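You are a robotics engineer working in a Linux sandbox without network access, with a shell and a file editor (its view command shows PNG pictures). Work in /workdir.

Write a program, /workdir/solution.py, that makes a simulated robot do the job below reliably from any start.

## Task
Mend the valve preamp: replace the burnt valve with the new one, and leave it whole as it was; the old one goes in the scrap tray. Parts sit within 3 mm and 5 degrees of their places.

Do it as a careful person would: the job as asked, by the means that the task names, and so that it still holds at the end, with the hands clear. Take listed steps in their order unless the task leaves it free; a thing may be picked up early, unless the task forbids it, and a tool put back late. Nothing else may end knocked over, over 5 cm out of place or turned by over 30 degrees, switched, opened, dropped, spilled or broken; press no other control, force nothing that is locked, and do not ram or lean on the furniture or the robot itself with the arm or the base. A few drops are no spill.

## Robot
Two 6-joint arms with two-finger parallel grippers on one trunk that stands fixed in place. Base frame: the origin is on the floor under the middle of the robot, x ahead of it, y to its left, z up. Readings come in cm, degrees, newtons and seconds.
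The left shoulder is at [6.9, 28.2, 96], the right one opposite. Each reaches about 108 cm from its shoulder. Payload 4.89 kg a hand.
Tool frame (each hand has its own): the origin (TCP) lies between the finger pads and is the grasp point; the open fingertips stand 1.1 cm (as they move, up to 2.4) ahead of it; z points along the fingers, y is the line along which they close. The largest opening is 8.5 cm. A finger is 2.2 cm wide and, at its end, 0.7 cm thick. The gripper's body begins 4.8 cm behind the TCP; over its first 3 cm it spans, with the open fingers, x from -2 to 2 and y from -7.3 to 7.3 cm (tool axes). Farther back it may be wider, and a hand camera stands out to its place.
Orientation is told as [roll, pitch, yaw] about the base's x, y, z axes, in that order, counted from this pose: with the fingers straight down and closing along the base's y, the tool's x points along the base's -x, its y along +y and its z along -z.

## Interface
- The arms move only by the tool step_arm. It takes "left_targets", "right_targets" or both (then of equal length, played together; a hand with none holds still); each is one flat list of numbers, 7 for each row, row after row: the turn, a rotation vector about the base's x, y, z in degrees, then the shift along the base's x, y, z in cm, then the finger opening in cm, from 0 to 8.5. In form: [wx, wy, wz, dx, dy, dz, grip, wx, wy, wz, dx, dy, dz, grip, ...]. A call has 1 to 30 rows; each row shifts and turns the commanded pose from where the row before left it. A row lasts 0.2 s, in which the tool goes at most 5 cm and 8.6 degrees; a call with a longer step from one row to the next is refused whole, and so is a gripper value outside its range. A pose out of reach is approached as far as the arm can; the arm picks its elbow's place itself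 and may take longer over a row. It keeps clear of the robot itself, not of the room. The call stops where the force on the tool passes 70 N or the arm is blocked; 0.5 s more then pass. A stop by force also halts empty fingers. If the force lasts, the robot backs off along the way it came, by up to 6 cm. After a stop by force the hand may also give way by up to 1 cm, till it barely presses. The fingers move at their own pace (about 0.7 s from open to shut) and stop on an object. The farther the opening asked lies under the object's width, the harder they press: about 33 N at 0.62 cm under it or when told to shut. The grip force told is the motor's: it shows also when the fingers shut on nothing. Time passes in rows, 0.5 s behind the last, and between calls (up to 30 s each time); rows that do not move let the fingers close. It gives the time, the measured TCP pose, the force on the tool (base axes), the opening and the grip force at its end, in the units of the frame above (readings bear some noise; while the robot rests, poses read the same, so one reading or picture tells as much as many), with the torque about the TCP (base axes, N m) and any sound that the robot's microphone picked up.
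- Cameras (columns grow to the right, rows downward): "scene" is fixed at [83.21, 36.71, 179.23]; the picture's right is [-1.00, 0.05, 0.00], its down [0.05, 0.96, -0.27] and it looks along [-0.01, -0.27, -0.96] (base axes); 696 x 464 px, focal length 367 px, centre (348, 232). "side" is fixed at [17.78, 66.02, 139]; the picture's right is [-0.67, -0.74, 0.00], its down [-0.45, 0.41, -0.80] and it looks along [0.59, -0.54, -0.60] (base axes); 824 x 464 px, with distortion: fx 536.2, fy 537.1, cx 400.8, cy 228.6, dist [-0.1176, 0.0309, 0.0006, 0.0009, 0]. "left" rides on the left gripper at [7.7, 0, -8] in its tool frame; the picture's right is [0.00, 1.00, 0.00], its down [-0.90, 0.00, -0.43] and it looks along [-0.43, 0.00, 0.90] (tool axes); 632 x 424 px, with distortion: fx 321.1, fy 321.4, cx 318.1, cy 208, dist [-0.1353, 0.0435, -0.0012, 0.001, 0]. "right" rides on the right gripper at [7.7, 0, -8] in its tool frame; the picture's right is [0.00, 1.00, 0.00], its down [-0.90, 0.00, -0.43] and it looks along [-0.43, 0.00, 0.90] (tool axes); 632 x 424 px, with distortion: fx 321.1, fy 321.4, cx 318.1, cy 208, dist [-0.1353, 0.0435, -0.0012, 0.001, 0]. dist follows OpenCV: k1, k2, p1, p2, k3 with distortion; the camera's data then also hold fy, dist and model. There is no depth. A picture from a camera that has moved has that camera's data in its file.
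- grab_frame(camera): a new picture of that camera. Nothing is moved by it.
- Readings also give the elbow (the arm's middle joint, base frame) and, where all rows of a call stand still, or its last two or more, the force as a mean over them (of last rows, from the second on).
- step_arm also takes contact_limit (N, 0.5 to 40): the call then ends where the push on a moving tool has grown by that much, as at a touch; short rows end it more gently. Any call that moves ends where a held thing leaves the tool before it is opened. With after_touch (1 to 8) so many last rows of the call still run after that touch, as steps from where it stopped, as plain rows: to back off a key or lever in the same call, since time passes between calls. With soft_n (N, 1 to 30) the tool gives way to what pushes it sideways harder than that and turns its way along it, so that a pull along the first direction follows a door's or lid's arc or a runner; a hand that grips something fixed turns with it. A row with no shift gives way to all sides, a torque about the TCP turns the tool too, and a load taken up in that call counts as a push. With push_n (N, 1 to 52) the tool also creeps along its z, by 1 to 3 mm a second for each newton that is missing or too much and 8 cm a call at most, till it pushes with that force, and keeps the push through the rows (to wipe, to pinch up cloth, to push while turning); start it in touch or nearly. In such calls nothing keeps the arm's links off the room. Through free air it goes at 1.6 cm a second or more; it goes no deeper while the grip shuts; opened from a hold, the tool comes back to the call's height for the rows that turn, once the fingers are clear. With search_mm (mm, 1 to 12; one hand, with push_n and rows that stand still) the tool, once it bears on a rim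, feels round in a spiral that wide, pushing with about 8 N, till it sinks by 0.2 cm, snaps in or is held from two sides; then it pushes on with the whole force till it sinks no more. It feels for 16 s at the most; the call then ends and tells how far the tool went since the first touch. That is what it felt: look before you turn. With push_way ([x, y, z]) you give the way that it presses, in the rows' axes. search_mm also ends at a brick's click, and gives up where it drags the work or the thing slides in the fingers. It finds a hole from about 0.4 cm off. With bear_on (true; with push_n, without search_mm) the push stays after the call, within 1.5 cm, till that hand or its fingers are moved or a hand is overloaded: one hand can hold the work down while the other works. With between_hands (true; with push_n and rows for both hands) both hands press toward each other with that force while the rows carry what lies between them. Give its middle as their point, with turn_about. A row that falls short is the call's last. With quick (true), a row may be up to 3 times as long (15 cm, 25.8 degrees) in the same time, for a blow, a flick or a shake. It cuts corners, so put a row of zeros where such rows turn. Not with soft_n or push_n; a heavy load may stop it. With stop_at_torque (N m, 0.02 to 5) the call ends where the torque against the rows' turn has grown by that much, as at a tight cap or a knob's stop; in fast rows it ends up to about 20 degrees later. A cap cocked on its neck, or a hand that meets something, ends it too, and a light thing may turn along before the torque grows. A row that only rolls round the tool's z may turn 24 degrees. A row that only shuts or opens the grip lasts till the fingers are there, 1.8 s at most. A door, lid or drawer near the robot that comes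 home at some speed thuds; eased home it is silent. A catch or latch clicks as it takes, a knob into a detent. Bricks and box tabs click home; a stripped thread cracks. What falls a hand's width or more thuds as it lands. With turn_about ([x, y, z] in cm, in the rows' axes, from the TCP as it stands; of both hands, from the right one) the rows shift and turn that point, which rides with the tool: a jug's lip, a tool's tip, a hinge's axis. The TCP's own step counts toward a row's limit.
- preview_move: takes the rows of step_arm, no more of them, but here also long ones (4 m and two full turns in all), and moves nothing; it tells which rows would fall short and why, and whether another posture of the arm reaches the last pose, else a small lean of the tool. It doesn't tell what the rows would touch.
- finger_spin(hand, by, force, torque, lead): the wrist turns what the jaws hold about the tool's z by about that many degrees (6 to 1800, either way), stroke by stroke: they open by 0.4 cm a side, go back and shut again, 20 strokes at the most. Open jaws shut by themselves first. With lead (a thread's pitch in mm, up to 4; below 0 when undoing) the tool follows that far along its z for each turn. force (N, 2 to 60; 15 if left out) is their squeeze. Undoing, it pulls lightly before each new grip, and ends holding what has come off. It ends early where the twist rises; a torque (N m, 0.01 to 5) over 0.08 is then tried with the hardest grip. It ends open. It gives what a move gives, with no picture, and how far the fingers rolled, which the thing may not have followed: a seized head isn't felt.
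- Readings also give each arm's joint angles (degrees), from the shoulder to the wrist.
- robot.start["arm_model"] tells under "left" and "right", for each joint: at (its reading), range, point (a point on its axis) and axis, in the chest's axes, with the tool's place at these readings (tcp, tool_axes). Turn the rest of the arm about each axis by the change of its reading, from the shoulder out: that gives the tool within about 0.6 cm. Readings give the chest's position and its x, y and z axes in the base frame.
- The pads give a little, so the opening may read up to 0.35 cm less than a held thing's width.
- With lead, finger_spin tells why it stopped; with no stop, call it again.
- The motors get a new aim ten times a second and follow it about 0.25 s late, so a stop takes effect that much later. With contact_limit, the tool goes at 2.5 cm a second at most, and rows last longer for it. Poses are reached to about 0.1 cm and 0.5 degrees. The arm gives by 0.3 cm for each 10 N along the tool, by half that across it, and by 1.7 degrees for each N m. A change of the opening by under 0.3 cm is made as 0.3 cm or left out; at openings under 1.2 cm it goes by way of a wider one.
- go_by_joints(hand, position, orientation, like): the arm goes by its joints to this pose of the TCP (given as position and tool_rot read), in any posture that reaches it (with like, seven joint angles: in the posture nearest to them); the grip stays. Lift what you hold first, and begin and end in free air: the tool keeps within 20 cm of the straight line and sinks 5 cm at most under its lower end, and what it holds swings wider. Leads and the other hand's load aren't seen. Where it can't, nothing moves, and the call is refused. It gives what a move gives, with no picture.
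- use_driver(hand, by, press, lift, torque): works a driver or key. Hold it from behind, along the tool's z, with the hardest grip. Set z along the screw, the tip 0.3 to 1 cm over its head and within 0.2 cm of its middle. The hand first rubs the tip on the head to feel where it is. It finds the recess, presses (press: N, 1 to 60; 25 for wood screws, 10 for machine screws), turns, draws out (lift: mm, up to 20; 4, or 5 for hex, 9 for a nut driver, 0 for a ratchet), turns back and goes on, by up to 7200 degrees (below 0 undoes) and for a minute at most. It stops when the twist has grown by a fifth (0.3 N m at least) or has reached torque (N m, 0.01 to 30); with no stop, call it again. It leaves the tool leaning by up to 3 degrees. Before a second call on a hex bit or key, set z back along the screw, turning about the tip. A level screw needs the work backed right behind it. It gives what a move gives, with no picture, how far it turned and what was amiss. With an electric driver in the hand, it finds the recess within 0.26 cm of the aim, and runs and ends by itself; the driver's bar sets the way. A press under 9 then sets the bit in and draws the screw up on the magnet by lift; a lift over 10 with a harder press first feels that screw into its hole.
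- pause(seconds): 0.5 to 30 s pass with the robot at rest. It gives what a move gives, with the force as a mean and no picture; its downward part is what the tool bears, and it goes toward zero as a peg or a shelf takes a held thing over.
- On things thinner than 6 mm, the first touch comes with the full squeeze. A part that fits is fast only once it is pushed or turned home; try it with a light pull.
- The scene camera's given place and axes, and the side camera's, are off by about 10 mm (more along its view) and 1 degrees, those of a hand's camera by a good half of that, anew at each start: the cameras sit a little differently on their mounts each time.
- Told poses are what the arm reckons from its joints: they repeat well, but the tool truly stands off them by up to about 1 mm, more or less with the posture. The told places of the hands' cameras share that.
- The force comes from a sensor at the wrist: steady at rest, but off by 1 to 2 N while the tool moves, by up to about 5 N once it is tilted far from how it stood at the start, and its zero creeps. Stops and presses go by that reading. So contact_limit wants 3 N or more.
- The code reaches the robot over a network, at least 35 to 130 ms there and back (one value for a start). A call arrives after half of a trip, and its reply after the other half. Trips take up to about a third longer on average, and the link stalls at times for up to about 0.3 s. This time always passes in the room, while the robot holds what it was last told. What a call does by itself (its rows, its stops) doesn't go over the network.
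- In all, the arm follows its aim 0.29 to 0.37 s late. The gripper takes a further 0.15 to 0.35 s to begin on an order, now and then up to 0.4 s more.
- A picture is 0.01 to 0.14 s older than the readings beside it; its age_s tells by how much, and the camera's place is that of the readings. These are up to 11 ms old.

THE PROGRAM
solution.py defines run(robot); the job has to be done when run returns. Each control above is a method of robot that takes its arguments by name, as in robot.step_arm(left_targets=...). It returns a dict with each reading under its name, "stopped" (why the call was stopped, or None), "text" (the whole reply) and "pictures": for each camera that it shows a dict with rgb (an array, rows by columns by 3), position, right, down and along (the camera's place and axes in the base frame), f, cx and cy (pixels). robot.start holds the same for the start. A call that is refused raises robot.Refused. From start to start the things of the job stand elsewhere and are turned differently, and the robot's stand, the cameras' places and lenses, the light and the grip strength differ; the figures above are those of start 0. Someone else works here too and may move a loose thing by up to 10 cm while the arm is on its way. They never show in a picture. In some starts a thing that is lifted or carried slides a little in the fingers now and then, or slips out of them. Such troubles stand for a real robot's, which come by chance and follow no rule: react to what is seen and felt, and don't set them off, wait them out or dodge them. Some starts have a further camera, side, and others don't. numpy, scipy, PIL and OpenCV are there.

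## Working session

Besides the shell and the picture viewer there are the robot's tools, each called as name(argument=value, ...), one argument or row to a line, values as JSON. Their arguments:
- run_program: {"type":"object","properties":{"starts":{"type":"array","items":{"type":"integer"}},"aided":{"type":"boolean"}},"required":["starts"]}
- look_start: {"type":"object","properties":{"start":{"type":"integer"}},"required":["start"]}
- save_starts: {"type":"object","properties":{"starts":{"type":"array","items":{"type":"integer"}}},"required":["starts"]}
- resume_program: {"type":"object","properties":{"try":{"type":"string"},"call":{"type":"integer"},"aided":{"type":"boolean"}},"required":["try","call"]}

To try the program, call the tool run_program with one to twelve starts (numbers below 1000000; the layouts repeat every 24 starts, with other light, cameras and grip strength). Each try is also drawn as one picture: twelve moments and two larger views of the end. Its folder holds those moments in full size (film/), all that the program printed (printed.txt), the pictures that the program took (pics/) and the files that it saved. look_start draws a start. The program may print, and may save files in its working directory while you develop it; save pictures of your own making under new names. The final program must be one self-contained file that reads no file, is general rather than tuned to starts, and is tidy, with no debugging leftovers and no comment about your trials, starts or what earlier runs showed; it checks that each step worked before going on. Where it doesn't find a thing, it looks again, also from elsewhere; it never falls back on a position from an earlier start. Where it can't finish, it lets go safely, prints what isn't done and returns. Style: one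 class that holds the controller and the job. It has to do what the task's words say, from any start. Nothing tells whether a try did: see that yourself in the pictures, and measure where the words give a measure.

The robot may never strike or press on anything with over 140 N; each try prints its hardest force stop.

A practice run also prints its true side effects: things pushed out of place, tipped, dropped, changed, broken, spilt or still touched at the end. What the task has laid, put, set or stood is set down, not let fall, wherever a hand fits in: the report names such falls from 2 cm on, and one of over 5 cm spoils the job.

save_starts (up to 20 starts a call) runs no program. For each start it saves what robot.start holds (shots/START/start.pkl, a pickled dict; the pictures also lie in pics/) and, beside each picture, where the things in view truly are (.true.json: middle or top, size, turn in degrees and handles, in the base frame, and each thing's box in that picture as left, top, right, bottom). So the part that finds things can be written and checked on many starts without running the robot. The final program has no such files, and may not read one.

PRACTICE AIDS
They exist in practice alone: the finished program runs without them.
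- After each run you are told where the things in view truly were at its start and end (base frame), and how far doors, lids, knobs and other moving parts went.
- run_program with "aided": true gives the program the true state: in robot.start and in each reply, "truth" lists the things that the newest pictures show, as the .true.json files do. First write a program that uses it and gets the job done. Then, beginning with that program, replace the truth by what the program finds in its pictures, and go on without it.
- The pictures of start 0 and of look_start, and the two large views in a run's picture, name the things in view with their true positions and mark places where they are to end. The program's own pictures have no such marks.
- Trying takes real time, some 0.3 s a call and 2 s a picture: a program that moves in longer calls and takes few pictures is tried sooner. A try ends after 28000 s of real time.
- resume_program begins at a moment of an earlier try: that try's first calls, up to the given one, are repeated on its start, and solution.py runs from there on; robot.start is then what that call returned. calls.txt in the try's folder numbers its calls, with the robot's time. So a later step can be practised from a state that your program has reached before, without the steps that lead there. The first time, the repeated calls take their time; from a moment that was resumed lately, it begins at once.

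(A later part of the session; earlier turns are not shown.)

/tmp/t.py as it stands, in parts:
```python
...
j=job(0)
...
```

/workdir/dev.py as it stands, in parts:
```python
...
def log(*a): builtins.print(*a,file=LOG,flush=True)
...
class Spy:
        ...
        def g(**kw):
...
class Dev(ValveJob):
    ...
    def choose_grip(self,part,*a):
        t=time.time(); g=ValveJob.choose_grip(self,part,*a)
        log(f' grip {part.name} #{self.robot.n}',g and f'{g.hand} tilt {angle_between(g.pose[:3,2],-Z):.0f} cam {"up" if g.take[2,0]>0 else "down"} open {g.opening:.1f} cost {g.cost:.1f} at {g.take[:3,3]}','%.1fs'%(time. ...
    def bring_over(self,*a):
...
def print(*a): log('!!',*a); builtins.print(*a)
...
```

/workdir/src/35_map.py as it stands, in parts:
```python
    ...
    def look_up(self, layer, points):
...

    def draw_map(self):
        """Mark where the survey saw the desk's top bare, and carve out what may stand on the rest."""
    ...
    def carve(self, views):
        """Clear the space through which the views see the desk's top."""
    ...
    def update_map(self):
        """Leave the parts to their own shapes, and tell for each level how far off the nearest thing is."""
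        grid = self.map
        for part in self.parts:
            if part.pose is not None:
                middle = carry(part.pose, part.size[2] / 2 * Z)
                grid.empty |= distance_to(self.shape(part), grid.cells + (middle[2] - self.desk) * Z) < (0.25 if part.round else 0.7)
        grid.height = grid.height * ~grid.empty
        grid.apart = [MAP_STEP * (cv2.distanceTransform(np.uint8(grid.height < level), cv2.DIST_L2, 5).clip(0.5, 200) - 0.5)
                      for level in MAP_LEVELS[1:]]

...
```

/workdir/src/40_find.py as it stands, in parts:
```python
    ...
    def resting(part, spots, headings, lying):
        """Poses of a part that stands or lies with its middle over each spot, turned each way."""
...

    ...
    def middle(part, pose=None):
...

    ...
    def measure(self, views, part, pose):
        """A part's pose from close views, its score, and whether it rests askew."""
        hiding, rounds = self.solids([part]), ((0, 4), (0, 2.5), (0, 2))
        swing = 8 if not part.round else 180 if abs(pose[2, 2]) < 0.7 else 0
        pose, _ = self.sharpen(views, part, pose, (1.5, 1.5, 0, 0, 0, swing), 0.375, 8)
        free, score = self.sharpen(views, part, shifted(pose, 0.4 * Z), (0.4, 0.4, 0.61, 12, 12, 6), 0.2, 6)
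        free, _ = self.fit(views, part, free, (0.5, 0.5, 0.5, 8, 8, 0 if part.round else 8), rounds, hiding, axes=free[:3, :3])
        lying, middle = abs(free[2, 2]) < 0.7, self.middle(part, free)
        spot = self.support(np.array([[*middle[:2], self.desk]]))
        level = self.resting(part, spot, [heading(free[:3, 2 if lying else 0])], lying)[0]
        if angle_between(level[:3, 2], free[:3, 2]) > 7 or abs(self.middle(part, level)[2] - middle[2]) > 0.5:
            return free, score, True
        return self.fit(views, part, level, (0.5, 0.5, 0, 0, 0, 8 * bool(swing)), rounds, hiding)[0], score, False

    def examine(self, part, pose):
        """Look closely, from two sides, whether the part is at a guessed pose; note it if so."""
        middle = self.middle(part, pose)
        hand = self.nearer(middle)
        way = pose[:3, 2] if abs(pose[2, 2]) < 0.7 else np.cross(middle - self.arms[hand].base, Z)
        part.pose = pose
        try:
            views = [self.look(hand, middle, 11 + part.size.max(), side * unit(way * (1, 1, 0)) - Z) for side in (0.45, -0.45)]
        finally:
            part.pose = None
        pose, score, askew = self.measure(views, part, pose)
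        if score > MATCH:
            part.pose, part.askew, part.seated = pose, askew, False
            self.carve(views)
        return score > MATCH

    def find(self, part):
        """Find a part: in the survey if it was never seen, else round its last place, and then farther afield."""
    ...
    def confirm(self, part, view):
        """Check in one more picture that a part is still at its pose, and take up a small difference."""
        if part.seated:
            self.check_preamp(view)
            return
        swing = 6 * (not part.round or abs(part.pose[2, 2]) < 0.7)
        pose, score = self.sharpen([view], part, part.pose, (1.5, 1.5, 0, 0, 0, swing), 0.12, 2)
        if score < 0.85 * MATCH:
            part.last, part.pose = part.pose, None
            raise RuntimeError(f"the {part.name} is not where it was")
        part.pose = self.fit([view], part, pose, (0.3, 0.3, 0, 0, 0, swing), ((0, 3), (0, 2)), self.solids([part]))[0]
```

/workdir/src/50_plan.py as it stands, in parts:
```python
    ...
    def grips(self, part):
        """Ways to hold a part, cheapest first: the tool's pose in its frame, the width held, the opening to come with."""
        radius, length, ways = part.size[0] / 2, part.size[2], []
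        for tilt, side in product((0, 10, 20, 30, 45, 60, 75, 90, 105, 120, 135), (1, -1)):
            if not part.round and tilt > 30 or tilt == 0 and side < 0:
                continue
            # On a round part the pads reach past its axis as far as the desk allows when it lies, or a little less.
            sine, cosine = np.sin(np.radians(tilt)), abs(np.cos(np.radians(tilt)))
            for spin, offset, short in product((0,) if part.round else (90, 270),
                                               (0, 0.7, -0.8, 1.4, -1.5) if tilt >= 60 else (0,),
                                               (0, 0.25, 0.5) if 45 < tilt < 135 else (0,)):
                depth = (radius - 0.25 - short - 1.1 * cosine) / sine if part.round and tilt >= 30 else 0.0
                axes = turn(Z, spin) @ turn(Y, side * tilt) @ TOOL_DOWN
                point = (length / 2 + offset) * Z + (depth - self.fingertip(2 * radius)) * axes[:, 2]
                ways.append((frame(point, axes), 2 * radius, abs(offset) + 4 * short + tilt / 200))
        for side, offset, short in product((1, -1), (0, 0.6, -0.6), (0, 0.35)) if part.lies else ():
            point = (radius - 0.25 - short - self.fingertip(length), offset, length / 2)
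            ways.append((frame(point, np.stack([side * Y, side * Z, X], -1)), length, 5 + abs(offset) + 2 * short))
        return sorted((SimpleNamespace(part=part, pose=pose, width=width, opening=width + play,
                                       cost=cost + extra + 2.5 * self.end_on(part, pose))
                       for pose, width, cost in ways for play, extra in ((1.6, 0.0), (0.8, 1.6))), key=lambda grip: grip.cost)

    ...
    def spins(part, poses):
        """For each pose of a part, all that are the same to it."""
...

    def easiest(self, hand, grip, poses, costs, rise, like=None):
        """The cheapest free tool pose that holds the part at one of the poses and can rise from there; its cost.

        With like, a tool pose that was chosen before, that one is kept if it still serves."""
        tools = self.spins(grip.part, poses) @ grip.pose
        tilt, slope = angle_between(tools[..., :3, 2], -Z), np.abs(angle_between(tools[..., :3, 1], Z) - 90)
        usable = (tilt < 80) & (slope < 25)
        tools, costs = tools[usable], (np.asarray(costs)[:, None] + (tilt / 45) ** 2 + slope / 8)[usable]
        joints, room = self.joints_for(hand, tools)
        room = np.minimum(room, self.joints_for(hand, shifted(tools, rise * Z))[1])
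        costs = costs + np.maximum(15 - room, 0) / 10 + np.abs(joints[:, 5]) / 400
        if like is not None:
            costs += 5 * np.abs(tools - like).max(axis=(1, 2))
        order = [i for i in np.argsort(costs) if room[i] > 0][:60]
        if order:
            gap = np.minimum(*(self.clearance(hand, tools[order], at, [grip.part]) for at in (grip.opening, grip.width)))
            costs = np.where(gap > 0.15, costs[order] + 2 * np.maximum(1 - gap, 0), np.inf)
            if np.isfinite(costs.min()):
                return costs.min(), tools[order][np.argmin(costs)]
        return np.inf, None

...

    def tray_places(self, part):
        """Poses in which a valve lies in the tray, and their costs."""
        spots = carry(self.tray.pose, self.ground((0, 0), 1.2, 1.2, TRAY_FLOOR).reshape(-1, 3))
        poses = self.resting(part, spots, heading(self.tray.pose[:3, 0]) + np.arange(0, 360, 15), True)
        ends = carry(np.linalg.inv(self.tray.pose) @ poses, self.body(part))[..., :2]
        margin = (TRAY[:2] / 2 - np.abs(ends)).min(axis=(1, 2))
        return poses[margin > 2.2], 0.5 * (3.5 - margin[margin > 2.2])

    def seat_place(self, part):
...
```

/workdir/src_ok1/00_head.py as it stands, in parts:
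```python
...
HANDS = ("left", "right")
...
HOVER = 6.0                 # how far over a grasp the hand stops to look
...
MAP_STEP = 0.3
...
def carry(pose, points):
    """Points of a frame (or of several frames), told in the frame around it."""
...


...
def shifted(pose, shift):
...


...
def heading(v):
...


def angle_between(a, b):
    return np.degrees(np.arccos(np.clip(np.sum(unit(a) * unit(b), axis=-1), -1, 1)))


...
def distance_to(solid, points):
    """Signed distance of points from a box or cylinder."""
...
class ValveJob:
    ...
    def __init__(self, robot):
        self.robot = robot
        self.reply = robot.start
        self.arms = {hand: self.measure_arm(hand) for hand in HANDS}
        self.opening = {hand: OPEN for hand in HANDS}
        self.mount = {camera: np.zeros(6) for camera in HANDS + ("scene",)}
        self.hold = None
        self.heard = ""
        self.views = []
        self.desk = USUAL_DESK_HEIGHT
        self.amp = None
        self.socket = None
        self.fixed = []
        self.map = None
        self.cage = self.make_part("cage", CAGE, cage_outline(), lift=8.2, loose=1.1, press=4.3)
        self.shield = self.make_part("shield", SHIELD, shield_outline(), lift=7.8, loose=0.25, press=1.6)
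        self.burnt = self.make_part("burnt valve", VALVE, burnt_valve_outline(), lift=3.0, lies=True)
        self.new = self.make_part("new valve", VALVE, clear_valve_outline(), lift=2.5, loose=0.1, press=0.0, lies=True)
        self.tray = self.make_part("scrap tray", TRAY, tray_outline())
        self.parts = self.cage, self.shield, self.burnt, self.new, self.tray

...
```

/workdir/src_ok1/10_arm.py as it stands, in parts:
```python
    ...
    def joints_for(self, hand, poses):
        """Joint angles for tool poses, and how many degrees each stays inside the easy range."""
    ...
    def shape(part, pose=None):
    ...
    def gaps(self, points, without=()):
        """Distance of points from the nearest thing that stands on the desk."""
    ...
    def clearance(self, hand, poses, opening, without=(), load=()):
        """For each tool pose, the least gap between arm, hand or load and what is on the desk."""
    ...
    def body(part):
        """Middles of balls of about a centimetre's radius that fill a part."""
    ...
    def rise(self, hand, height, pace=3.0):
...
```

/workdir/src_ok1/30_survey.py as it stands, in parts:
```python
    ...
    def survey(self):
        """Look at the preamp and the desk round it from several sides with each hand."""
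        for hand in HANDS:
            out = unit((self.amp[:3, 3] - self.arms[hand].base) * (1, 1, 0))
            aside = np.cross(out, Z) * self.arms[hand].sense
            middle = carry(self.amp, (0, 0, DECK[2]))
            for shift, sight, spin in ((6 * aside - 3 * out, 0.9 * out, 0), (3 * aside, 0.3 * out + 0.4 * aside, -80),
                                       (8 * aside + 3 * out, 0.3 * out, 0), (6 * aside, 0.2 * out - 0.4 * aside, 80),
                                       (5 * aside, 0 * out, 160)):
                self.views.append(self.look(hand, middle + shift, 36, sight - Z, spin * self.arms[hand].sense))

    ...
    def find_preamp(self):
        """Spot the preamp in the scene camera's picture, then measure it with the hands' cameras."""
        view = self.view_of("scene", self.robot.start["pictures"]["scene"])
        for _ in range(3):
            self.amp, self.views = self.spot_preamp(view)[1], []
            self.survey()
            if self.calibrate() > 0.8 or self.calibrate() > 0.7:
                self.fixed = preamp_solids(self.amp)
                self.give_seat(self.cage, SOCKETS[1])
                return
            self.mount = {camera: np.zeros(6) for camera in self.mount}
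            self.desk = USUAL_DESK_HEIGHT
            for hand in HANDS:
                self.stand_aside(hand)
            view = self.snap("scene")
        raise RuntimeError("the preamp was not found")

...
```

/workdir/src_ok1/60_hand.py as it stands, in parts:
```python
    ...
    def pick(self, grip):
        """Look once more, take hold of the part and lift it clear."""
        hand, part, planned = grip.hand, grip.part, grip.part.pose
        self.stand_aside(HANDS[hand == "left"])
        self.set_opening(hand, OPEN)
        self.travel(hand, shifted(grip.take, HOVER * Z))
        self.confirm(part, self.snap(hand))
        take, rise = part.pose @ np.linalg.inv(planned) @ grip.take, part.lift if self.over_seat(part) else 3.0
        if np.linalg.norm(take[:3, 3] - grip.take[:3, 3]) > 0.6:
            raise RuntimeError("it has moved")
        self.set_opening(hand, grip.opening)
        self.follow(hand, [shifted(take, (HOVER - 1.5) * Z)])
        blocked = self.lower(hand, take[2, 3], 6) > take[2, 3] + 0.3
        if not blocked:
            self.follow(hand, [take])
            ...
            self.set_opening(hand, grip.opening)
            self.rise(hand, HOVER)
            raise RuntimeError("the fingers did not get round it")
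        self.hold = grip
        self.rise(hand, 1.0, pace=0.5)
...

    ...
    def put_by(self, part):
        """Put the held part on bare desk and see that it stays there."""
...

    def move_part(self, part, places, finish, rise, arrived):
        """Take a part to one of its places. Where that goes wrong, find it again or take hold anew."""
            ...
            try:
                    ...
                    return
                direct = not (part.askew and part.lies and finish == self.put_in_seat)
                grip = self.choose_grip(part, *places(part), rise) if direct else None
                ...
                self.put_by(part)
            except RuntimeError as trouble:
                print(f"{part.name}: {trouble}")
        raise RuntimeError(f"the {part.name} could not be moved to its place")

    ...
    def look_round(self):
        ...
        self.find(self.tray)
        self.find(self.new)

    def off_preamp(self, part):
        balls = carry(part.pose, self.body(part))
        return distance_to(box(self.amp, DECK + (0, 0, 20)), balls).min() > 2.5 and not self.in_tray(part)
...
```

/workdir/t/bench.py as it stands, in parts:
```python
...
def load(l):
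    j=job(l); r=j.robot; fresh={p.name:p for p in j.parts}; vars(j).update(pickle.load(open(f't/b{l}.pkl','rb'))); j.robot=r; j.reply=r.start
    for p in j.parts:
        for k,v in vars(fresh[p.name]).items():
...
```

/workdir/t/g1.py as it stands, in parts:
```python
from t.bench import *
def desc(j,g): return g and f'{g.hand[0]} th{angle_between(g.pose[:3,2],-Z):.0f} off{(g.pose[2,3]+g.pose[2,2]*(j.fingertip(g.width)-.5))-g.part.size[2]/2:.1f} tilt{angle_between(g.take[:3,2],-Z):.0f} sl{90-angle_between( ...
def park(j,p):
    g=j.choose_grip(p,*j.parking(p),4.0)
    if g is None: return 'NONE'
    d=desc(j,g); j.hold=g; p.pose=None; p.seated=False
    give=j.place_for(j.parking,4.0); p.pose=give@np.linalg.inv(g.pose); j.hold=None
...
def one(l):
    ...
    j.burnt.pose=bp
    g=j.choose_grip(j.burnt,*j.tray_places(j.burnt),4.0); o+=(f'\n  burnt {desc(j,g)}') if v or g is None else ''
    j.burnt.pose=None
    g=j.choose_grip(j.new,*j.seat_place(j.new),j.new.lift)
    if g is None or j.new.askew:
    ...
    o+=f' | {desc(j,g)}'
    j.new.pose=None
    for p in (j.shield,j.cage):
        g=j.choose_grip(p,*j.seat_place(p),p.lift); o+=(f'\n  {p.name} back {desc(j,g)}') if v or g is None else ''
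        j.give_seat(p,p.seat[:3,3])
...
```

View /workdir/v/a.png

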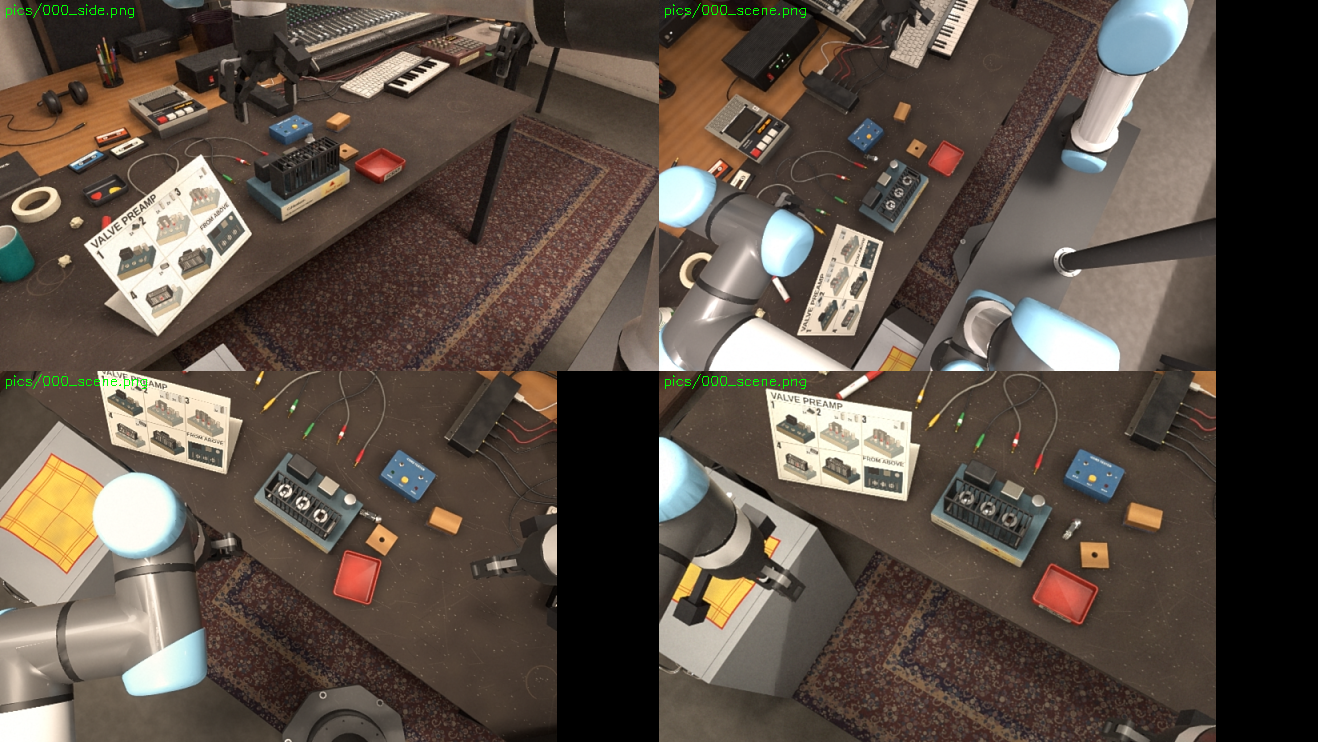

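```bash
cd /workdir && python3 - <<'E'
s=open('src/50_plan.py').read()
s=s.replace("(0, 10, 20, 30, 45, 60, 75, 90, 105, 120, 135)","(0, 10, 20, 30, 45, 60, 70, 80, 90, 100, 110, 120, 135)")
old=s[s.index("    def easiest(self"):s.index("    def tray_places")]
new='''    def tool_poses(self, hand, grip, poses, rise):
        """For each pose of a part, the tool poses that hold it so, and how awkward it is to rise from each."""
        tools = self.spins(grip.part, poses) @ grip.pose
        tilt, slope = angle_between(tools[..., :3, 2], -Z), np.abs(angle_between(tools[..., :3, 1], Z) - 90)
        usable = (tilt < 80) & (slope < 25)
        costs = np.where(usable, (tilt / 45) ** 2 + slope / 8, np.inf)
        joints, room = self.joints_for(hand, tools[usable])
        room = np.minimum(room, self.joints_for(hand, shifted(tools[usable], rise * Z))[1])
        costs[usable] += np.where(room > 0, np.maximum(15 - room, 0) / 10 + np.abs(joints[:, 5]) / 400, np.inf)
        for failed in self.failed:
            costs += 3 * (np.abs(tools - failed).max(axis=(-2, -1)) < 0.6)
        return tools, costs

    def tightness(self, hand, grip, tools):
        """The cost of how near the hand comes to other things, open or shut, at each tool pose."""
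        gap = np.minimum(*(self.clearance(hand, tools, at, [grip.part]) for at in (grip.opening, grip.width)))
        return np.where(gap > 0.15, 2 * np.maximum(1 - gap, 0), np.inf)

    def easiest(self, hand, grip, poses, costs, rise, like=None):
        """The cost, and the tool pose, of the easiest way to hold the part at one of the poses.

        With like, a tool pose that was chosen before, that one is kept if it still serves."""
        tools, awkward = self.tool_poses(hand, grip, poses, rise)
        tools, costs = tools.reshape(-1, 4, 4), np.ravel(awkward + np.asarray(costs)[:, None])
        if like is not None:
            costs += 5 * np.abs(tools - like).max(axis=(1, 2))
        order = np.argsort(costs)[:min(240, np.isfinite(costs).sum())]
        for first in range(0, len(order), 60):
            batch = order[first:first + 60]
            total = costs[batch] + self.tightness(hand, grip, tools[batch])
            if np.isfinite(total.min()):
                return total.min(), tools[batch[np.argmin(total)]]
        return np.inf, None

    def choose_grip(self, part, places, rise):
        """The hand and grip that take the part most easily from where it is to one of its places, or None."""
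        best, least, (goals, costs) = None, np.inf, places(part)
        for grip, hand in product(self.grips(part), HANDS):
            if grip.cost + np.min(costs) > least:
                break
            cost, take = self.easiest(hand, grip, part.pose[None], [grip.cost], max(HOVER, part.lift))
            if cost + np.min(costs) < least:
                cost += self.easiest(hand, grip, goals, costs, rise)[0]
                if cost < least:
                    best, least = SimpleNamespace(**vars(grip), hand=hand, take=take, effort=cost), cost
        return best

    def seating_costs(self, part, poses):
        """How hard it would be to take a lying part from each of the poses straight to its seat."""
        least = np.full(len(poses), 10.0)
        for grip, hand in product([grip for grip in self.grips(part) if 0.2 < grip.cost < 0.33], HANDS):
            tools, costs = self.tool_poses(hand, grip, poses, HOVER)
            tools, costs = tools[np.arange(len(poses)), np.argmin(costs, axis=1)], costs.min(axis=1)
            costs += grip.cost + self.easiest(hand, grip, *self.seat_place(part), part.lift)[0]
            better = costs < least
            least[better] = np.minimum(least[better], costs[better] + self.tightness(hand, grip, tools[better]))
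        return least

    def parking(self, part):
        """Poses on bare desk, clear of the work, at which a part can be put by; and their costs.

        What is laid down is laid so that it can go from there to its seat."""
        cells, lying = self.map.cells, part.lies or is_lying(part.last if part.pose is None else part.pose)
        inland = MAP_STEP * cv2.distanceTransform(np.uint8(self.map.bare), cv2.DIST_L2, 5)
        room = np.float32(self.gaps(cells + Z, [part]))
        crowding = np.maximum(4 - inland, 0) + np.maximum(7 - room, 0) * 0.4
        for other in (self.new, self.tray):
            if other is not part and other.pose is not None and not other.seated:
                crowding += np.maximum(12 - distance_to(self.shape(other), cells + Z), 0) * (0.3 if other.round else 0.1)
        crowding += 0.06 * np.linalg.norm(cells - carry(self.amp, (-12, 0, 0)), axis=-1)
        crowding = np.float32(np.where((inland > 1.9) & (room > 3.2), crowding, 1000))
        step = 7 if lying else 3
        spots = cells[::step, ::step][crowding[::step, ::step] < 1000]
        ways = heading(self.amp[:3, 0]) + np.arange(0, 360, 20 if lying else 360 if part.round else 15)
        poses, balls = self.resting(part, spots, ways, lying), self.body(part)
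        costs = self.look_up(crowding, carry(poses, balls if lying else balls[balls[:, 2] < 1.1])).max(axis=1)
        order = np.argsort(costs)[:min(1500 if lying else 500, np.sum(costs < 100))]
        if len(order) == 0:
            raise RuntimeError(f"there is no room on the desk for the {part.name}")
        poses, costs = poses[order], costs[order] - costs.min()
        return poses, costs + self.seating_costs(part, poses) if lying else costs

'''
s=s.replace(old,new)
open('src/50_plan.py','w').write(s)

s=open('src/00_head.py').read()
s=s.replace('''def angle_between(a, b):''','''def is_lying(pose):
    return abs(pose[2, 2]) < 0.7


def angle_between(a, b):''')
s=s.replace('''        self.heard = ""
''','''        self.heard = ""
        self.failed = []
''')
open('src/00_head.py','w').write(s)

s=open('src/40_find.py').read()
s=s.replace("abs(pose[2, 2]) < 0.7","is_lying(pose)").replace("abs(free[2, 2]) < 0.7","is_lying(free)").replace("abs(part.pose[2, 2]) < 0.7","is_lying(part.pose)")
s=s.replace("            self.carve(views)\n","            self.views += views\n            self.carve(views)\n")
open('src/40_find.py','w').write(s)

s=open('src/30_survey.py').read()
s=s.replace('''                                       (5 * aside, 0 * out, 160)):''','''                                       (5 * aside, 0 * out, 160), (24 * aside + 2 * out, -0.1 * aside, 80),
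                                       (24 * aside - 2 * out, 0.3 * out + 0.2 * aside, 0)):''')
open('src/30_survey.py','w').write(s)

s=open('src/35_map.py').read()
old=s[s.index("                middle = carry(part.pose, part.size[2] / 2 * Z)\n                grid.empty"):s.index("        grid.height = grid.height * ~grid.empty")]
new='''                apart = distance_to(self.shape(part), grid.cells + (self.middle(part)[2] - self.desk) * Z)
                grid.empty |= (apart < (0.25 if part.round else 0.7)) | (apart < 1.3) & (grid.height < 1.3)
'''
s=s.replace(old,new)
open('src/35_map.py','w').write(s)

s=open('src/60_hand.py').read()
old=s[s.index("                direct = not (part.askew"):s.index("            except RuntimeError as trouble:\n                print(f\"{part.name}")]
new='''                grip, direct = self.plan_move(part, places, rise)
                self.pick(grip)
                if direct:
                    finish(part)
                    return
                self.put_by(part)
'''
s=s.replace(old,new)
s=s.replace('''    def move_part(self, part, places''','''    def plan_move(self, part, places, rise):
        """The grip to take a part with, and whether it goes straight to its place, not by way of the desk."""
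        to_seat = is_lying(part.pose) and places == self.seat_place
        direct = None if to_seat and part.askew else self.choose_grip(part, places, rise)
        if direct is None or to_seat and direct.effort > 4:
            relay = self.choose_grip(part, self.parking, 4.0)
            if relay is not None and (direct is None or relay.effort + 1 < direct.effort):
                return relay, False
        if direct is None:
            part.last, part.pose, part.seated = part.pose, None, False
            raise RuntimeError("no hand can get at it")
        return direct, True

    def move_part(self, part, places''')
s=s.replace('''            self.rise(hand, HOVER)
            raise RuntimeError("the fingers did not get round it")''','''            self.rise(hand, HOVER)
            self.failed.append(take)
            raise RuntimeError("the fingers did not get round it")''')
s=s.replace('''        self.find(self.new)

    def off''','''        self.find(self.new)
        self.draw_map()

    def off''')
open('src/60_hand.py','w').write(s)

s=open('t/g1.py').read()
s=s.replace("g=j.choose_grip(p,*j.parking(p),4.0)\n","g=g or j.choose_grip(p,j.parking,4.0)\n").replace("def park(j,p):","def park(j,p,g=None):").replace("p.pose=None; p.seated=False","p.last=p.pose; p.pose=None; p.seated=False")
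s=s.replace("*j.tray_places(j.burnt)","j.tray_places").replace("*j.seat_place(p)","j.seat_place").replace("c{g.cost:.1f}","c{g.cost:.1f} e{g.effort:.1f}")
old=s[s.index("    g=j.choose_grip(j.new,*j.seat"):s.index("    j.new.pose=None")]
s=s.replace(old,'''    for _ in range(3):
        try: g,d=j.plan_move(j.new,j.seat_place,j.new.lift)
        except RuntimeError as e: o+=' NONE'; break
        if d: o+=f' | {desc(j,g)}'; break
        o+=' RELAY '+park(j,j.new,g); j.new.askew=False
''')
open('t/g1.py','w').write(s)
s=open('t/bench.py').read()
s=s.replace("j.reply=r.start\n","j.reply=r.start; j.failed=[]\n")
open('t/bench.py','w').write(s)
s=open('dev.py').read()
s=s.replace("cost {g.cost:.1f}","cost {g.cost:.1f}/{g.effort:.1f}")
open('dev.py','w').write(s)
E
time ./py t/g1.py
```

```text
0 amp[85. 14.] v[100.  -3.] h147 | l th60 off1.0 tilt30 sl0 op3.7 c2.0 e6.4 gap0.93 5s
1 amp[90.  9.] v[ 93. -10.] h-54 RELAY r th90 off0.0 tilt7 sl0 op7.6 c6.3 e9.7 gap1.31 ->[ 90. -26.] | r th45 off0.3 tilt45 sl1 op3.7 c0.2 e2.6 gap1.14 8s
2 amp[85.  9.] v[ 93. -13.] h-60 RELAY r th110 off-1.5 tilt20 sl0 op2.9 c3.6 e10.2 gap0.30 ->[ 81. -24.] | r th45 off0.3 tilt45 sl0 op3.7 c0.2 e3.2 gap0.94 9s
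3 amp[85.  9.] v[96. -6.] h133 RELAY r th70 off-0.8 tilt21 sl-7 op3.7 c1.1 e8.7 gap0.39 ->[ 79. -26.] | r th45 off0.3 tilt45 sl0 op3.7 c0.2 e2.6 gap1.43 7s
4 amp[50.  9.] v[66.  1.] h-164 RELAY l th70 off0.0 tilt20 sl-0 op3.7 c0.3 e4.3 gap0.84 ->[ 46. -31.] | l th45 off0.3 tilt45 sl0 op3.7 c0.2 e2.6 gap1.48 9s
5 amp[90.  4.] v[78.  1.] h-5 RELAY r th80 off-0.0 tilt10 sl-0 op3.7 c0.4 e3.9 gap1.15 ->[76. -4.] | l th60 off0.1 tilt30 sl1 op3.7 c0.3 e3.0 gap1.48 8s
6 amp[80.  4.] v[ 78. -26.] h-150 RELAY r th100 off0.0 tilt10 sl0 op3.7 c0.5 e5.1 gap0.65 ->[ 87. -27.] | r th45 off0.3 tilt45 sl1 op3.7 c0.2 e2.8 gap1.42 8s
7 amp[80.  9.] v[91. -8.] h107 | l th70 off0.7 tilt21 sl-7 op3.7 c1.0 e7.5 gap0.16 7s
8 amp[90. 14.] v[ 87. -13.] h-141 RELAY l th90 off0.0 tilt22 sl-0 op7.6 c6.3 e10.7 gap0.87 ->[76. 42.] | l th60 off0.1 tilt30 sl-1 op3.7 c0.3 e3.0 gap1.06 11s
9 amp[85.  4.] v[ 95. -12.] h39 RELAY r th120 off-0.1 tilt16 sl0 op3.7 c0.6 e4.6 gap0.94 ->[ 75. -31.] | r th60 off0.1 tilt30 sl-0 op3.7 c0.3 e2.6 gap1.54 5s
10 amp[90.  4.] v[ 96. -25.] h-52 RELAY r th90 off0.0 tilt0 sl0 op3.7 c0.5 e9.0 gap0.72 ->[78. -8.] | l th45 off0.3 tilt45 sl0 op3.7 c0.2 e3.9 gap0.44 10s
11 amp[90. 14.] v[ 92. -11.] h74 RELAY r th90 off0.0 tilt1 sl1 op3.7 c0.5 e6.5 gap1.17 ->[ 86. -21.] | l th45 off0.3 tilt45 sl1 op3.7 c0.2 e3.1 gap1.08 8s
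12 amp[90.  4.] v[79.  9.] h-108 | l th45 off0.3 tilt45 sl7 op3.7 c0.2 e4.8 gap0.35 8s
13 amp[80. 19.] v[70. 10.] h-19 RELAY l th100 off0.0 tilt10 sl-0 op3.7 c0.5 e3.8 gap1.04 ->[66. 15.] | l th45 off0.3 tilt45 sl-1 op3.7 c0.2 e2.6 gap1.42 8s
14 amp[85.  9.] v[ 92. -17.] h-33 RELAY r th100 off0.0 tilt10 sl-0 op3.7 c0.5 e3.8 gap1.23 ->[ 90. -24.] | r th45 off0.3 tilt45 sl0 op3.7 c0.2 e2.6 gap1.43 6s
15 amp[85.  9.] v[75. 11.] h34 RELAY l th110 off-0.0 tilt20 sl0 op3.7 c0.6 e4.3 gap1.20 ->[71.  3.] | l th60 off0.1 tilt30 sl-1 op3.7 c0.3 e2.8 gap1.48 8s
16 amp[90. 19.] v[96.  2.] h-8 RELAY l th120 off-1.9 tilt30 sl-0 op3.7 c4.1 e17.2 gap0.19 ->[ 90. -16.] RELAY r th90 off0.0 tilt0 sl-0 op3.7 c0.5 e7.8 gap0.53 ->[ 90. -14.] | l th60 off0.1 tilt30 sl0 op3.7 c0.3 e4.2 gap1.51 13s
17 amp[85.  9.] v[74.  8.] h-96 | l th60 off0.1 tilt31 sl7 op3.7 c0.3 e5.0 gap0.34 9s
18 amp[85. 19.] v[75.  7.] h-137 | l th70 off0.0 tilt21 sl7 op3.7 c0.3 e6.0 gap0.17 7s
19 amp[90. 14.] v[ 96. -13.] h87 NONE 6s
20 amp[80.  4.] v[ 87. -18.] h-28 RELAY r th80 off1.4 tilt10 sl0 op3.7 c1.8 e6.9 gap0.61 ->[66. 32.] | l th60 off0.1 tilt30 sl-1 op3.7 c0.3 e3.0 gap1.08 9s
21 amp[77.  6.] v[72. -8.] h-123 RELAY l th90 off0.0 tilt0 sl-0 op3.7 c0.5 e5.0 gap0.40 ->[ 52. -14.] | l th45 off0.3 tilt45 sl-0 op3.7 c0.2 e2.3 gap1.51 9s
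22 amp[85. 14.] v[86. -8.] h89 RELAY r th90 off0.0 tilt1 sl0 op7.6 c5.6 e11.4 gap0.27 ->[ 85. -21.] | l th60 off0.1 tilt30 sl0 op3.7 c0.3 e3.2 gap1.49 11s
23 amp[85.  9.] v[97.  1.] h7 RELAY r th110 off-0.2 tilt21 sl8 op3.7 c2.5 e9.5 gap0.77 ->[ 90. -22.] | r th60 off0.1 tilt30 sl1 op3.7 c0.3 e3.2 gap1.48 8s
real	1m47.994s
user	3m7.918s
sys	0m1.221s
```

```bash
cd /workdir && sed -i 's/return np.where(gap > 0.15, 2 \* np.maximum(1 - gap, 0), np.inf)/return np.where(gap > 0.15, np.interp(gap, (0.15, 0.45, 1), (3.5, 1.1, 0)), np.inf)/' src/50_plan.py && cat src/*.py dev.py > solution.py && cat > sm.py <<'E'
import sys,glob,re
for a in sys.argv[1:]:
  for d in sorted(glob.glob(f'runs/{a}*'),key=lambda d:(d[:9],int(d.split('start')[1]))):
    try: L=open(d+'/log.txt').read().splitlines()
    except: print(d,'no log'); continue
    s=int(d.split('start')[1]); print(f'== {d[5:]} L{s%24}',L[-1][:40],'relays',sum('grip new' in l for l in L)-1,'searches',sum('[0, 0, -1]' in l for l in L))
    for l in L:
        big=False; m=re.search(r'err \[(.*?)\]',l)
        if m: big=max(abs(float(x)) for x in m.group(1).split())>.35
        if l.startswith('!!') and 'mended' not in l or 'SLID' in l or big or 'Error' in l or 'thud' in l or 'force on the tool passed' in l or 'blocked' in l: print('  ',l.strip()[:190])
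E
```

```text
(no output)
```

run_program(
  starts=[48,49,50,51,52,64,67,70],
  aided=true,
)

```text
start 48: the program ran to its end; ended at 509 s after 257 calls; force stops 0; side effects: none; picture: runs/019_start48/film.png
truly, at the start (base frame, cm): clear valve middle [82.0, 18.8, 79.0], turned -90.0 degrees; clear valve middle [82.0, 14.0, 79.0], turned -90.0 degrees; new valve middle [100.3, -3.2, 72.0], turned 148.0 degrees; valve shield middle [82.0, 18.8, 79.1], turned -90.0 degrees; valve shield middle [82.0, 14.0, 79.1], turned -90.0 degrees; valve shield middle [82.0, 9.2, 79.1], turned -90.0 degrees; valve cage middle [82.0, 14.0, 79.7], turned -90.0 degrees; burnt valve middle [82.0, 9.2, 79.0], turned -90.0 degrees; scrap tray top [77.0, -7.5, 71.4], turned -90.0 degrees; leaflet middle [81.4, 48.9, 80.4], turned -70.0 degrees; scrap tray middle [77.0, -7.5, 72.3], turned -90.0 degrees; valve preamp middle [85.0, 14.0, 75.9], turned -90.0 degrees; valve holder middle [88.5, -5.5, 71.7], turned -90.0 degrees
truly, at the end (base frame, cm): clear valve middle [82.0, 18.8, 79.0], turned -90.0 degrees; clear valve middle [82.0, 14.0, 79.0], turned -90.0 degrees; new valve middle [82.0, 9.2, 79.0], turned -151.0 degrees; valve shield middle [82.0, 18.8, 79.1], turned -90.0 degrees; valve shield middle [82.0, 14.0, 79.1], turned -90.0 degrees; valve shield middle [82.0, 9.2, 79.1], turned -84.0 degrees; valve cage middle [82.0, 14.0, 79.7], turned -90.0 degrees; burnt valve middle [77.0, -7.4, 72.4], turned -15.0 degrees; scrap tray top [77.0, -7.5, 71.4], turned -90.0 degrees; leaflet middle [81.4, 48.9, 80.4], turned -70.0 degrees
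truly, parts that move: test button slides from 0 (shut) to 2 (open) mm: -0 at the start, -0 to -0 on the way, -0 at the end; low c piano key turns from 0 (shut) to 4 (open) degrees: -0 at the start, -0 to -0 on the way, -0 at the end; low d piano key turns from 0 (shut) to 4 (open) degrees: -0 at the start, -0 to -0 on the way, -0 at the end; low c sharp piano key turns from 0 (shut) to 4 (open) degrees: -0 at the start, -0 to -0 on the way, -0 at the end; low e piano key turns from 0 (shut) to 4 (open) degrees: -0 at the start, -0 to -0 on the way, -0 at the end; low d sharp piano key turns from 0 (shut) to 4 (open) degrees: -0 at the start, -0 to -0 on the way, -0 at the end; low f piano key turns from 0 (shut) to 4 (open) degrees: -0 at the start, -0 to -0 on the way, -0 at the end
cage: it slipped out of the fingers
The preamp is mended.

start 49: the program ran to its end; ended at 509 s after 256 calls; force stops 0; side effects: none; picture: runs/019_start49/film.png
truly, at the start (base frame, cm): clear valve middle [87.0, 13.8, 79.0], turned -90.0 degrees; clear valve middle [87.0, 9.0, 79.0], turned -90.0 degrees; new valve middle [92.7, -10.3, 72.0], turned -54.0 degrees; valve shield middle [87.0, 13.8, 79.1], turned -90.0 degrees; valve shield middle [87.0, 9.0, 79.1], turned -90.0 degrees; valve shield middle [87.0, 4.2, 79.1], turned -90.0 degrees; valve cage middle [87.0, 9.0, 79.7], turned -90.0 degrees; burnt valve middle [87.0, 4.2, 79.0], turned -90.0 degrees; scrap tray top [82.0, -12.5, 71.4], turned -90.0 degrees; scrap tray middle [82.0, -12.5, 72.3], turned -90.0 degrees
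truly, at the end (base frame, cm): clear valve middle [87.0, 13.8, 79.0], turned -90.0 degrees; clear valve middle [87.0, 9.0, 79.0], turned -90.0 degrees; new valve middle [87.0, 4.2, 79.0], turned -120.0 degrees; valve shield middle [87.0, 13.8, 79.1], turned -90.0 degrees; valve shield middle [87.0, 9.0, 79.1], turned -90.0 degrees; valve shield middle [87.0, 4.2, 79.1], turned 177.0 degrees; valve cage middle [87.0, 9.0, 79.7], turned -90.0 degrees; burnt valve middle [81.9, -12.4, 72.4], turned -150.0 degrees; scrap tray top [82.0, -12.5, 71.4], turned -90.0 degrees
truly, parts that move: test button slides from 0 (shut) to 2 (open) mm: -0 at the start, -0 to -0 on the way, -0 at the end; ctrl key slides from 0 (shut) to 2 (open) mm: -0 at the start, -0 to -0 on the way, -0 at the end; fn key slides from 0 (shut) to 2 (open) mm: -0 at the start, -0 to -0 on the way, -0 at the end
The preamp is mended.

start 50: the program ran to its end; ended at 508 s after 277 calls; force stops 0; side effects: none; picture: runs/019_start50/film.png
truly, at the start (base frame, cm): clear valve middle [82.0, 13.8, 79.0], turned -90.0 degrees; clear valve middle [82.0, 9.0, 79.0], turned -90.0 degrees; new valve middle [93.2, -13.2, 72.0], turned -61.0 degrees; valve shield middle [82.0, 13.8, 79.1], turned -90.0 degrees; valve shield middle [82.0, 9.0, 79.1], turned -90.0 degrees; valve shield middle [82.0, 4.2, 79.1], turned -90.0 degrees; valve cage middle [82.0, 9.0, 79.7], turned -90.0 degrees; burnt valve middle [82.0, 4.2, 79.0], turned -90.0 degrees; scrap tray top [77.0, -12.5, 71.4], turned -90.0 degrees; leaflet middle [83.3, 41.3, 80.4], turned -75.0 degrees; scrap tray middle [77.0, -12.5, 72.3], turned -90.0 degrees; valve preamp middle [85.0, 9.0, 75.9], turned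 -90.0 degrees
truly, at the end (base frame, cm): clear valve middle [82.0, 13.8, 79.0], turned -90.0 degrees; clear valve middle [82.0, 9.0, 79.0], turned -90.0 degrees; new valve middle [82.0, 4.2, 79.0], turned -56.0 degrees; valve shield middle [82.0, 13.8, 79.1], turned -90.0 degrees; valve shield middle [82.0, 9.0, 79.1], turned -90.0 degrees; valve shield middle [82.0, 4.2, 79.1], turned -90.0 degrees; valve cage middle [85.7, -28.8, 74.9], turned -30.0 degrees; burnt valve middle [76.8, -12.6, 72.4], turned -15.0 degrees; scrap tray top [77.0, -12.5, 71.4], turned -90.0 degrees; leaflet middle [83.3, 41.3, 80.4], turned -75.0 degrees
truly, parts that move: test button slides from 0 (shut) to 2 (open) mm: -0 at the start, -0 to -0 on the way, -0 at the end; ctrl key slides from 0 (shut) to 2 (open) mm: -0 at the start, -0 to -0 on the way, -0 at the end; low c piano key turns from 0 (shut) to 4 (open) degrees: -0 at the start, -0 to -0 on the way, -0 at the end
cage: it does not keep still in the fingers
cage: something is in the way where it was to be put
cage: something is in the way where it was to be put
cage: something is in the way where it was to be put
cage: it cannot be brought there as it is held
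cage: it cannot be brought there as it is held
Stopped, because the cage could not be moved to its place. Not done: put the cage back.

start 51: the program ran to its end; ended at 499 s after 258 calls; force stops 0; side effects: none; picture: runs/019_start51/film.png
truly, at the start (base frame, cm): clear valve middle [82.0, 13.8, 79.0], turned -90.0 degrees; clear valve middle [82.0, 9.0, 79.0], turned -90.0 degrees; new valve middle [96.0, -6.3, 72.0], turned 134.0 degrees; valve shield middle [82.0, 13.8, 79.1], turned -90.0 degrees; valve shield middle [82.0, 9.0, 79.1], turned -90.0 degrees; valve shield middle [82.0, 4.2, 79.1], turned -90.0 degrees; valve cage middle [82.0, 9.0, 79.7], turned -90.0 degrees; burnt valve middle [82.0, 4.2, 79.0], turned -90.0 degrees; scrap tray top [77.0, -12.5, 71.4], turned -90.0 degrees; leaflet middle [82.1, 46.8, 80.4], turned -67.0 degrees; valve preamp middle [85.0, 9.0, 75.9], turned -90.0 degrees; scrap tray middle [77.0, -12.5, 72.3], turned -90.0 degrees
truly, at the end (base frame, cm): clear valve middle [82.0, 13.8, 79.0], turned -90.0 degrees; clear valve middle [82.0, 9.0, 79.0], turned -90.0 degrees; new valve middle [82.0, 4.2, 79.0], turned -134.0 degrees; valve shield middle [82.0, 13.8, 79.1], turned -90.0 degrees; valve shield middle [82.0, 9.0, 79.1], turned -90.0 degrees; valve shield middle [82.0, 4.2, 79.1], turned -86.0 degrees; valve cage middle [82.0, 9.0, 79.7], turned -90.0 degrees; burnt valve middle [77.1, -12.6, 72.4], turned -15.0 degrees; scrap tray top [77.0, -12.5, 71.4], turned -90.0 degrees; leaflet middle [82.1, 46.8, 80.4], turned -67.0 degrees
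truly, parts that move: test button slides from 0 (shut) to 2 (open) mm: -0 at the start, -0 to -0 on the way, -0 at the end
The preamp is mended.

start 52: the program ran to its end; ended at 505 s after 255 calls; force stops 0; side effects: none; picture: runs/019_start52/film.png
truly, at the start (base frame, cm): clear valve middle [47.0, 13.8, 79.0], turned -90.0 degrees; clear valve middle [47.0, 9.0, 79.0], turned -90.0 degrees; new valve middle [65.5, 1.2, 72.0], turned -165.0 degrees; valve shield middle [47.0, 13.8, 79.1], turned -90.0 degrees; valve shield middle [47.0, 9.0, 79.1], turned -90.0 degrees; valve shield middle [47.0, 4.2, 79.1], turned -90.0 degrees; valve cage middle [47.0, 9.0, 79.7], turned -90.0 degrees; burnt valve middle [47.0, 4.2, 79.0], turned -90.0 degrees; scrap tray top [42.0, -12.5, 71.4], turned -90.0 degrees; felt cleaning block middle [66.0, -20.0, 72.6], turned -78.0 degrees; valve holder middle [53.5, -10.5, 71.7], turned -90.0 degrees; test button middle [70.3, -4.6, 74.6], slid to -0.0 (shut 0.0, open 0.2); leaflet middle [47.5, 40.6, 80.4], turned -73.0 degrees; scrap tray middle [42.0, -12.5, 72.3], turned -90.0 degrees; cord tester middle [72.1, -4.8, 72.6], turned -97.0 degrees; ctrl key middle [74.3, -42.7, 71.8], slid to -0.0 (shut 0.0, open 0.2)
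truly, at the end (base frame, cm): new valve middle [47.0, 4.2, 79.0], turned -103.0 degrees; valve shield middle [47.0, 13.8, 79.1], turned -90.0 degrees; valve shield middle [47.0, 9.0, 79.1], turned -90.0 degrees; valve shield middle [47.0, 4.2, 79.1], turned -89.0 degrees; valve cage middle [47.0, 9.0, 79.7], turned -90.0 degrees; burnt valve middle [41.1, -12.7, 72.4], turned -165.0 degrees; scrap tray top [42.0, -12.5, 71.4], turned -90.0 degrees; leaflet middle [47.5, 40.6, 80.4], turned -73.0 degrees; low c piano key middle [67.6, -52.2, 73.4], turned to -0.0 degrees (shut 0.0, open 4.0); low d piano key middle [67.5, -54.5, 73.4], turned to -0.0 degrees (shut 0.0, open 4.0); low c sharp piano key middle [69.8, -53.1, 73.9], turned to -0.0 degrees (shut 0.0, open 4.0); low d sharp piano key middle [70.1, -55.2, 73.9], turned to -0.0 degrees (shut 0.0, open 4.0); low e piano key middle [68.2, -56.7, 73.4], turned to -0.0 degrees (shut 0.0, open 4.0); low f piano key middle [68.5, -58.5, 73.4], turned to -0.0 degrees (shut 0.0, open 4.0); marker pen middle [66.0, 53.0, 71.9], turned -20.0 degrees; low f sharp piano key middle [70.7, -59.4, 73.9], turned to -0.0 degrees (shut 0.0, open 4.0)
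truly, parts that move: test button slides from 0 (shut) to 2 (open) mm: -0 at the start, -0 to -0 on the way, -0 at the end; ctrl key slides from 0 (shut) to 2 (open) mm: -0 at the start, -0 to -0 on the way, -0 at the end; low c piano key turns from 0 (shut) to 4 (open) degrees: -0 at the start, -0 to -0 on the way, -0 at the end; low d piano key turns from 0 (shut) to 4 (open) degrees: -0 at the start, -0 to -0 on the way, -0 at the end; low c sharp piano key turns from 0 (shut) to 4 (open) degrees: -0 at the start, -0 to -0 on the way, -0 at the end; low d sharp piano key turns from 0 (shut) to 4 (open) degrees: -0 at the start, -0 to -0 on the way, -0 at the end; low e piano key turns from 0 (shut) to 4 (open) degrees: -0 at the start, -0 to -0 on the way, -0 at the end; low f piano key turns from 0 (shut) to 4 (open) degrees: -0 at the start, -0 to -0 on the way, -0 at the end
The preamp is mended.

start 64: the program ran to its end; ended at 299 s after 145 calls; force stops 0; side effects: none; picture: runs/019_start64/film.png
truly, at the start (base frame, cm): clear valve middle [87.0, 23.8, 79.0], turned -90.0 degrees; clear valve middle [87.0, 19.0, 79.0], turned -90.0 degrees; new valve middle [96.5, 2.2, 72.0], turned -9.0 degrees; valve shield middle [87.0, 23.8, 79.1], turned -90.0 degrees; valve shield middle [87.0, 19.0, 79.1], turned -90.0 degrees; valve shield middle [87.0, 14.2, 79.1], turned -90.0 degrees; valve cage middle [87.0, 19.0, 79.7], turned -90.0 degrees; burnt valve middle [87.0, 14.2, 79.0], turned -90.0 degrees; scrap tray top [82.0, -2.5, 71.4], turned -90.0 degrees; scrap tray middle [82.0, -2.5, 72.3], turned -90.0 degrees; leaflet middle [86.8, 53.6, 80.4], turned -71.0 degrees
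truly, at the end (base frame, cm): clear valve middle [87.0, 23.8, 79.0], turned -90.0 degrees; clear valve middle [87.0, 19.0, 79.0], turned -90.0 degrees; new valve middle [96.6, 2.8, 72.1], turned 82.0 degrees; valve shield middle [87.0, 23.8, 79.1], turned -90.0 degrees; valve shield middle [87.0, 19.0, 79.1], turned -90.0 degrees; valve shield middle [77.2, 36.7, 74.3], turned -45.0 degrees; valve cage middle [77.1, 20.5, 74.9], turned -90.0 degrees; burnt valve middle [81.9, -2.6, 72.4], turned -29.0 degrees; scrap tray top [82.0, -2.5, 71.4], turned -90.0 degrees
truly, parts that move: test button slides from 0 (shut) to 2 (open) mm: -0 at the start, -0 to -0 on the way, -0 at the end
new valve: there is no free way for the left arm
new valve: there is no free way for the left arm
new valve: there is no free way for the left arm
new valve: there is no free way for the left arm
new valve: there is no free way for the left arm
new valve: there is no free way for the left arm
Stopped, because the new valve could not be moved to its place. Not done: plug in the new valve; put the shield back; put the cage back.

start 67: the program ran to its end; ended at 441 s after 232 calls; force stops 0; side effects: none; picture: runs/019_start67/film.png
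truly, at the start (base frame, cm): clear valve middle [87.0, 18.8, 79.0], turned -90.0 degrees; clear valve middle [87.0, 14.0, 79.0], turned -90.0 degrees; new valve middle [96.0, -13.2, 72.0], turned 87.0 degrees; valve shield middle [87.0, 18.8, 79.1], turned -90.0 degrees; valve shield middle [87.0, 14.0, 79.1], turned -90.0 degrees; valve shield middle [87.0, 9.2, 79.1], turned -90.0 degrees; valve cage middle [87.0, 14.0, 79.7], turned -90.0 degrees; burnt valve middle [87.0, 9.2, 79.0], turned -90.0 degrees; scrap tray top [82.0, -7.5, 71.4], turned -90.0 degrees; scrap tray middle [82.0, -7.5, 72.3], turned -90.0 degrees; leaflet middle [86.7, 45.5, 80.4], turned -70.0 degrees
truly, at the end (base frame, cm): clear valve middle [87.0, 18.8, 79.0], turned -90.0 degrees; clear valve middle [87.0, 14.0, 79.0], turned -90.0 degrees; new valve middle [87.0, 9.2, 79.0], turned -129.0 degrees; valve shield middle [87.0, 18.8, 79.1], turned -90.0 degrees; valve shield middle [87.0, 14.0, 79.1], turned -90.0 degrees; valve shield middle [87.0, 9.2, 79.1], turned -91.0 degrees; valve cage middle [87.0, 14.0, 79.7], turned -90.0 degrees; burnt valve middle [81.9, -7.5, 72.4], turned -150.0 degrees; scrap tray top [82.0, -7.5, 71.4], turned -90.0 degrees
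truly, parts that move: test button slides from 0 (shut) to 2 (open) mm: -0 at the start, -0 to -0 on the way, -0 at the end
The preamp is mended.

start 70: the program ran to its end; ended at 613 s after 306 calls; force stops 0; side effects: none; picture: runs/019_start70/film.png
truly, at the start (base frame, cm): new valve middle [86.1, -7.7, 72.0], turned 178.0 degrees; valve shield middle [82.0, 18.8, 79.1], turned -90.0 degrees; valve shield middle [82.0, 14.0, 79.1], turned -90.0 degrees; valve shield middle [82.0, 9.2, 79.1], turned -90.0 degrees; valve cage middle [82.0, 14.0, 79.7], turned -90.0 degrees; scrap tray top [77.0, -7.5, 71.4], turned -90.0 degrees; scrap tray middle [77.0, -7.5, 72.3], turned -90.0 degrees
truly, at the end (base frame, cm): clear valve middle [82.0, 18.8, 79.0], turned -90.0 degrees; clear valve middle [82.0, 14.0, 79.0], turned -90.0 degrees; new valve middle [82.0, 9.2, 79.0], turned -144.0 degrees; valve shield middle [82.0, 18.8, 79.1], turned -90.0 degrees; valve shield middle [82.0, 14.0, 79.1], turned -90.0 degrees; valve shield middle [82.0, 9.2, 79.1], turned -84.0 degrees; valve cage middle [82.0, 14.0, 79.7], turned -90.0 degrees; burnt valve middle [77.1, -7.7, 72.4], turned -15.0 degrees; scrap tray top [77.0, -7.5, 71.4], turned -90.0 degrees; leaflet middle [81.3, 48.6, 80.4], turned -70.0 degrees
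truly, parts that move: test button slides from 0 (shut) to 2 (open) mm: -0 at the start, -0 to -0 on the way, -0 at the end; ctrl key slides from 0 (shut) to 2 (open) mm: -0 at the start, -0 to -0 on the way, -0 at the end; low c piano key turns from 0 (shut) to 4 (open) degrees: -0 at the start, -0 to -0 on the way, -0 at the end; shift key slides from 0 (shut) to 2 (open) mm: -0 at the start, -0 to -0 on the way, -0 at the end; low d piano key turns from 0 (shut) to 4 (open) degrees: -0 at the start, -0 to -0 on the way, -0 at the end; fn key slides from 0 (shut) to 2 (open) mm: -0 at the start, -0 to -0 on the way, -0 at the end
new valve: the fingers did not get round it
The preamp is mended.
```

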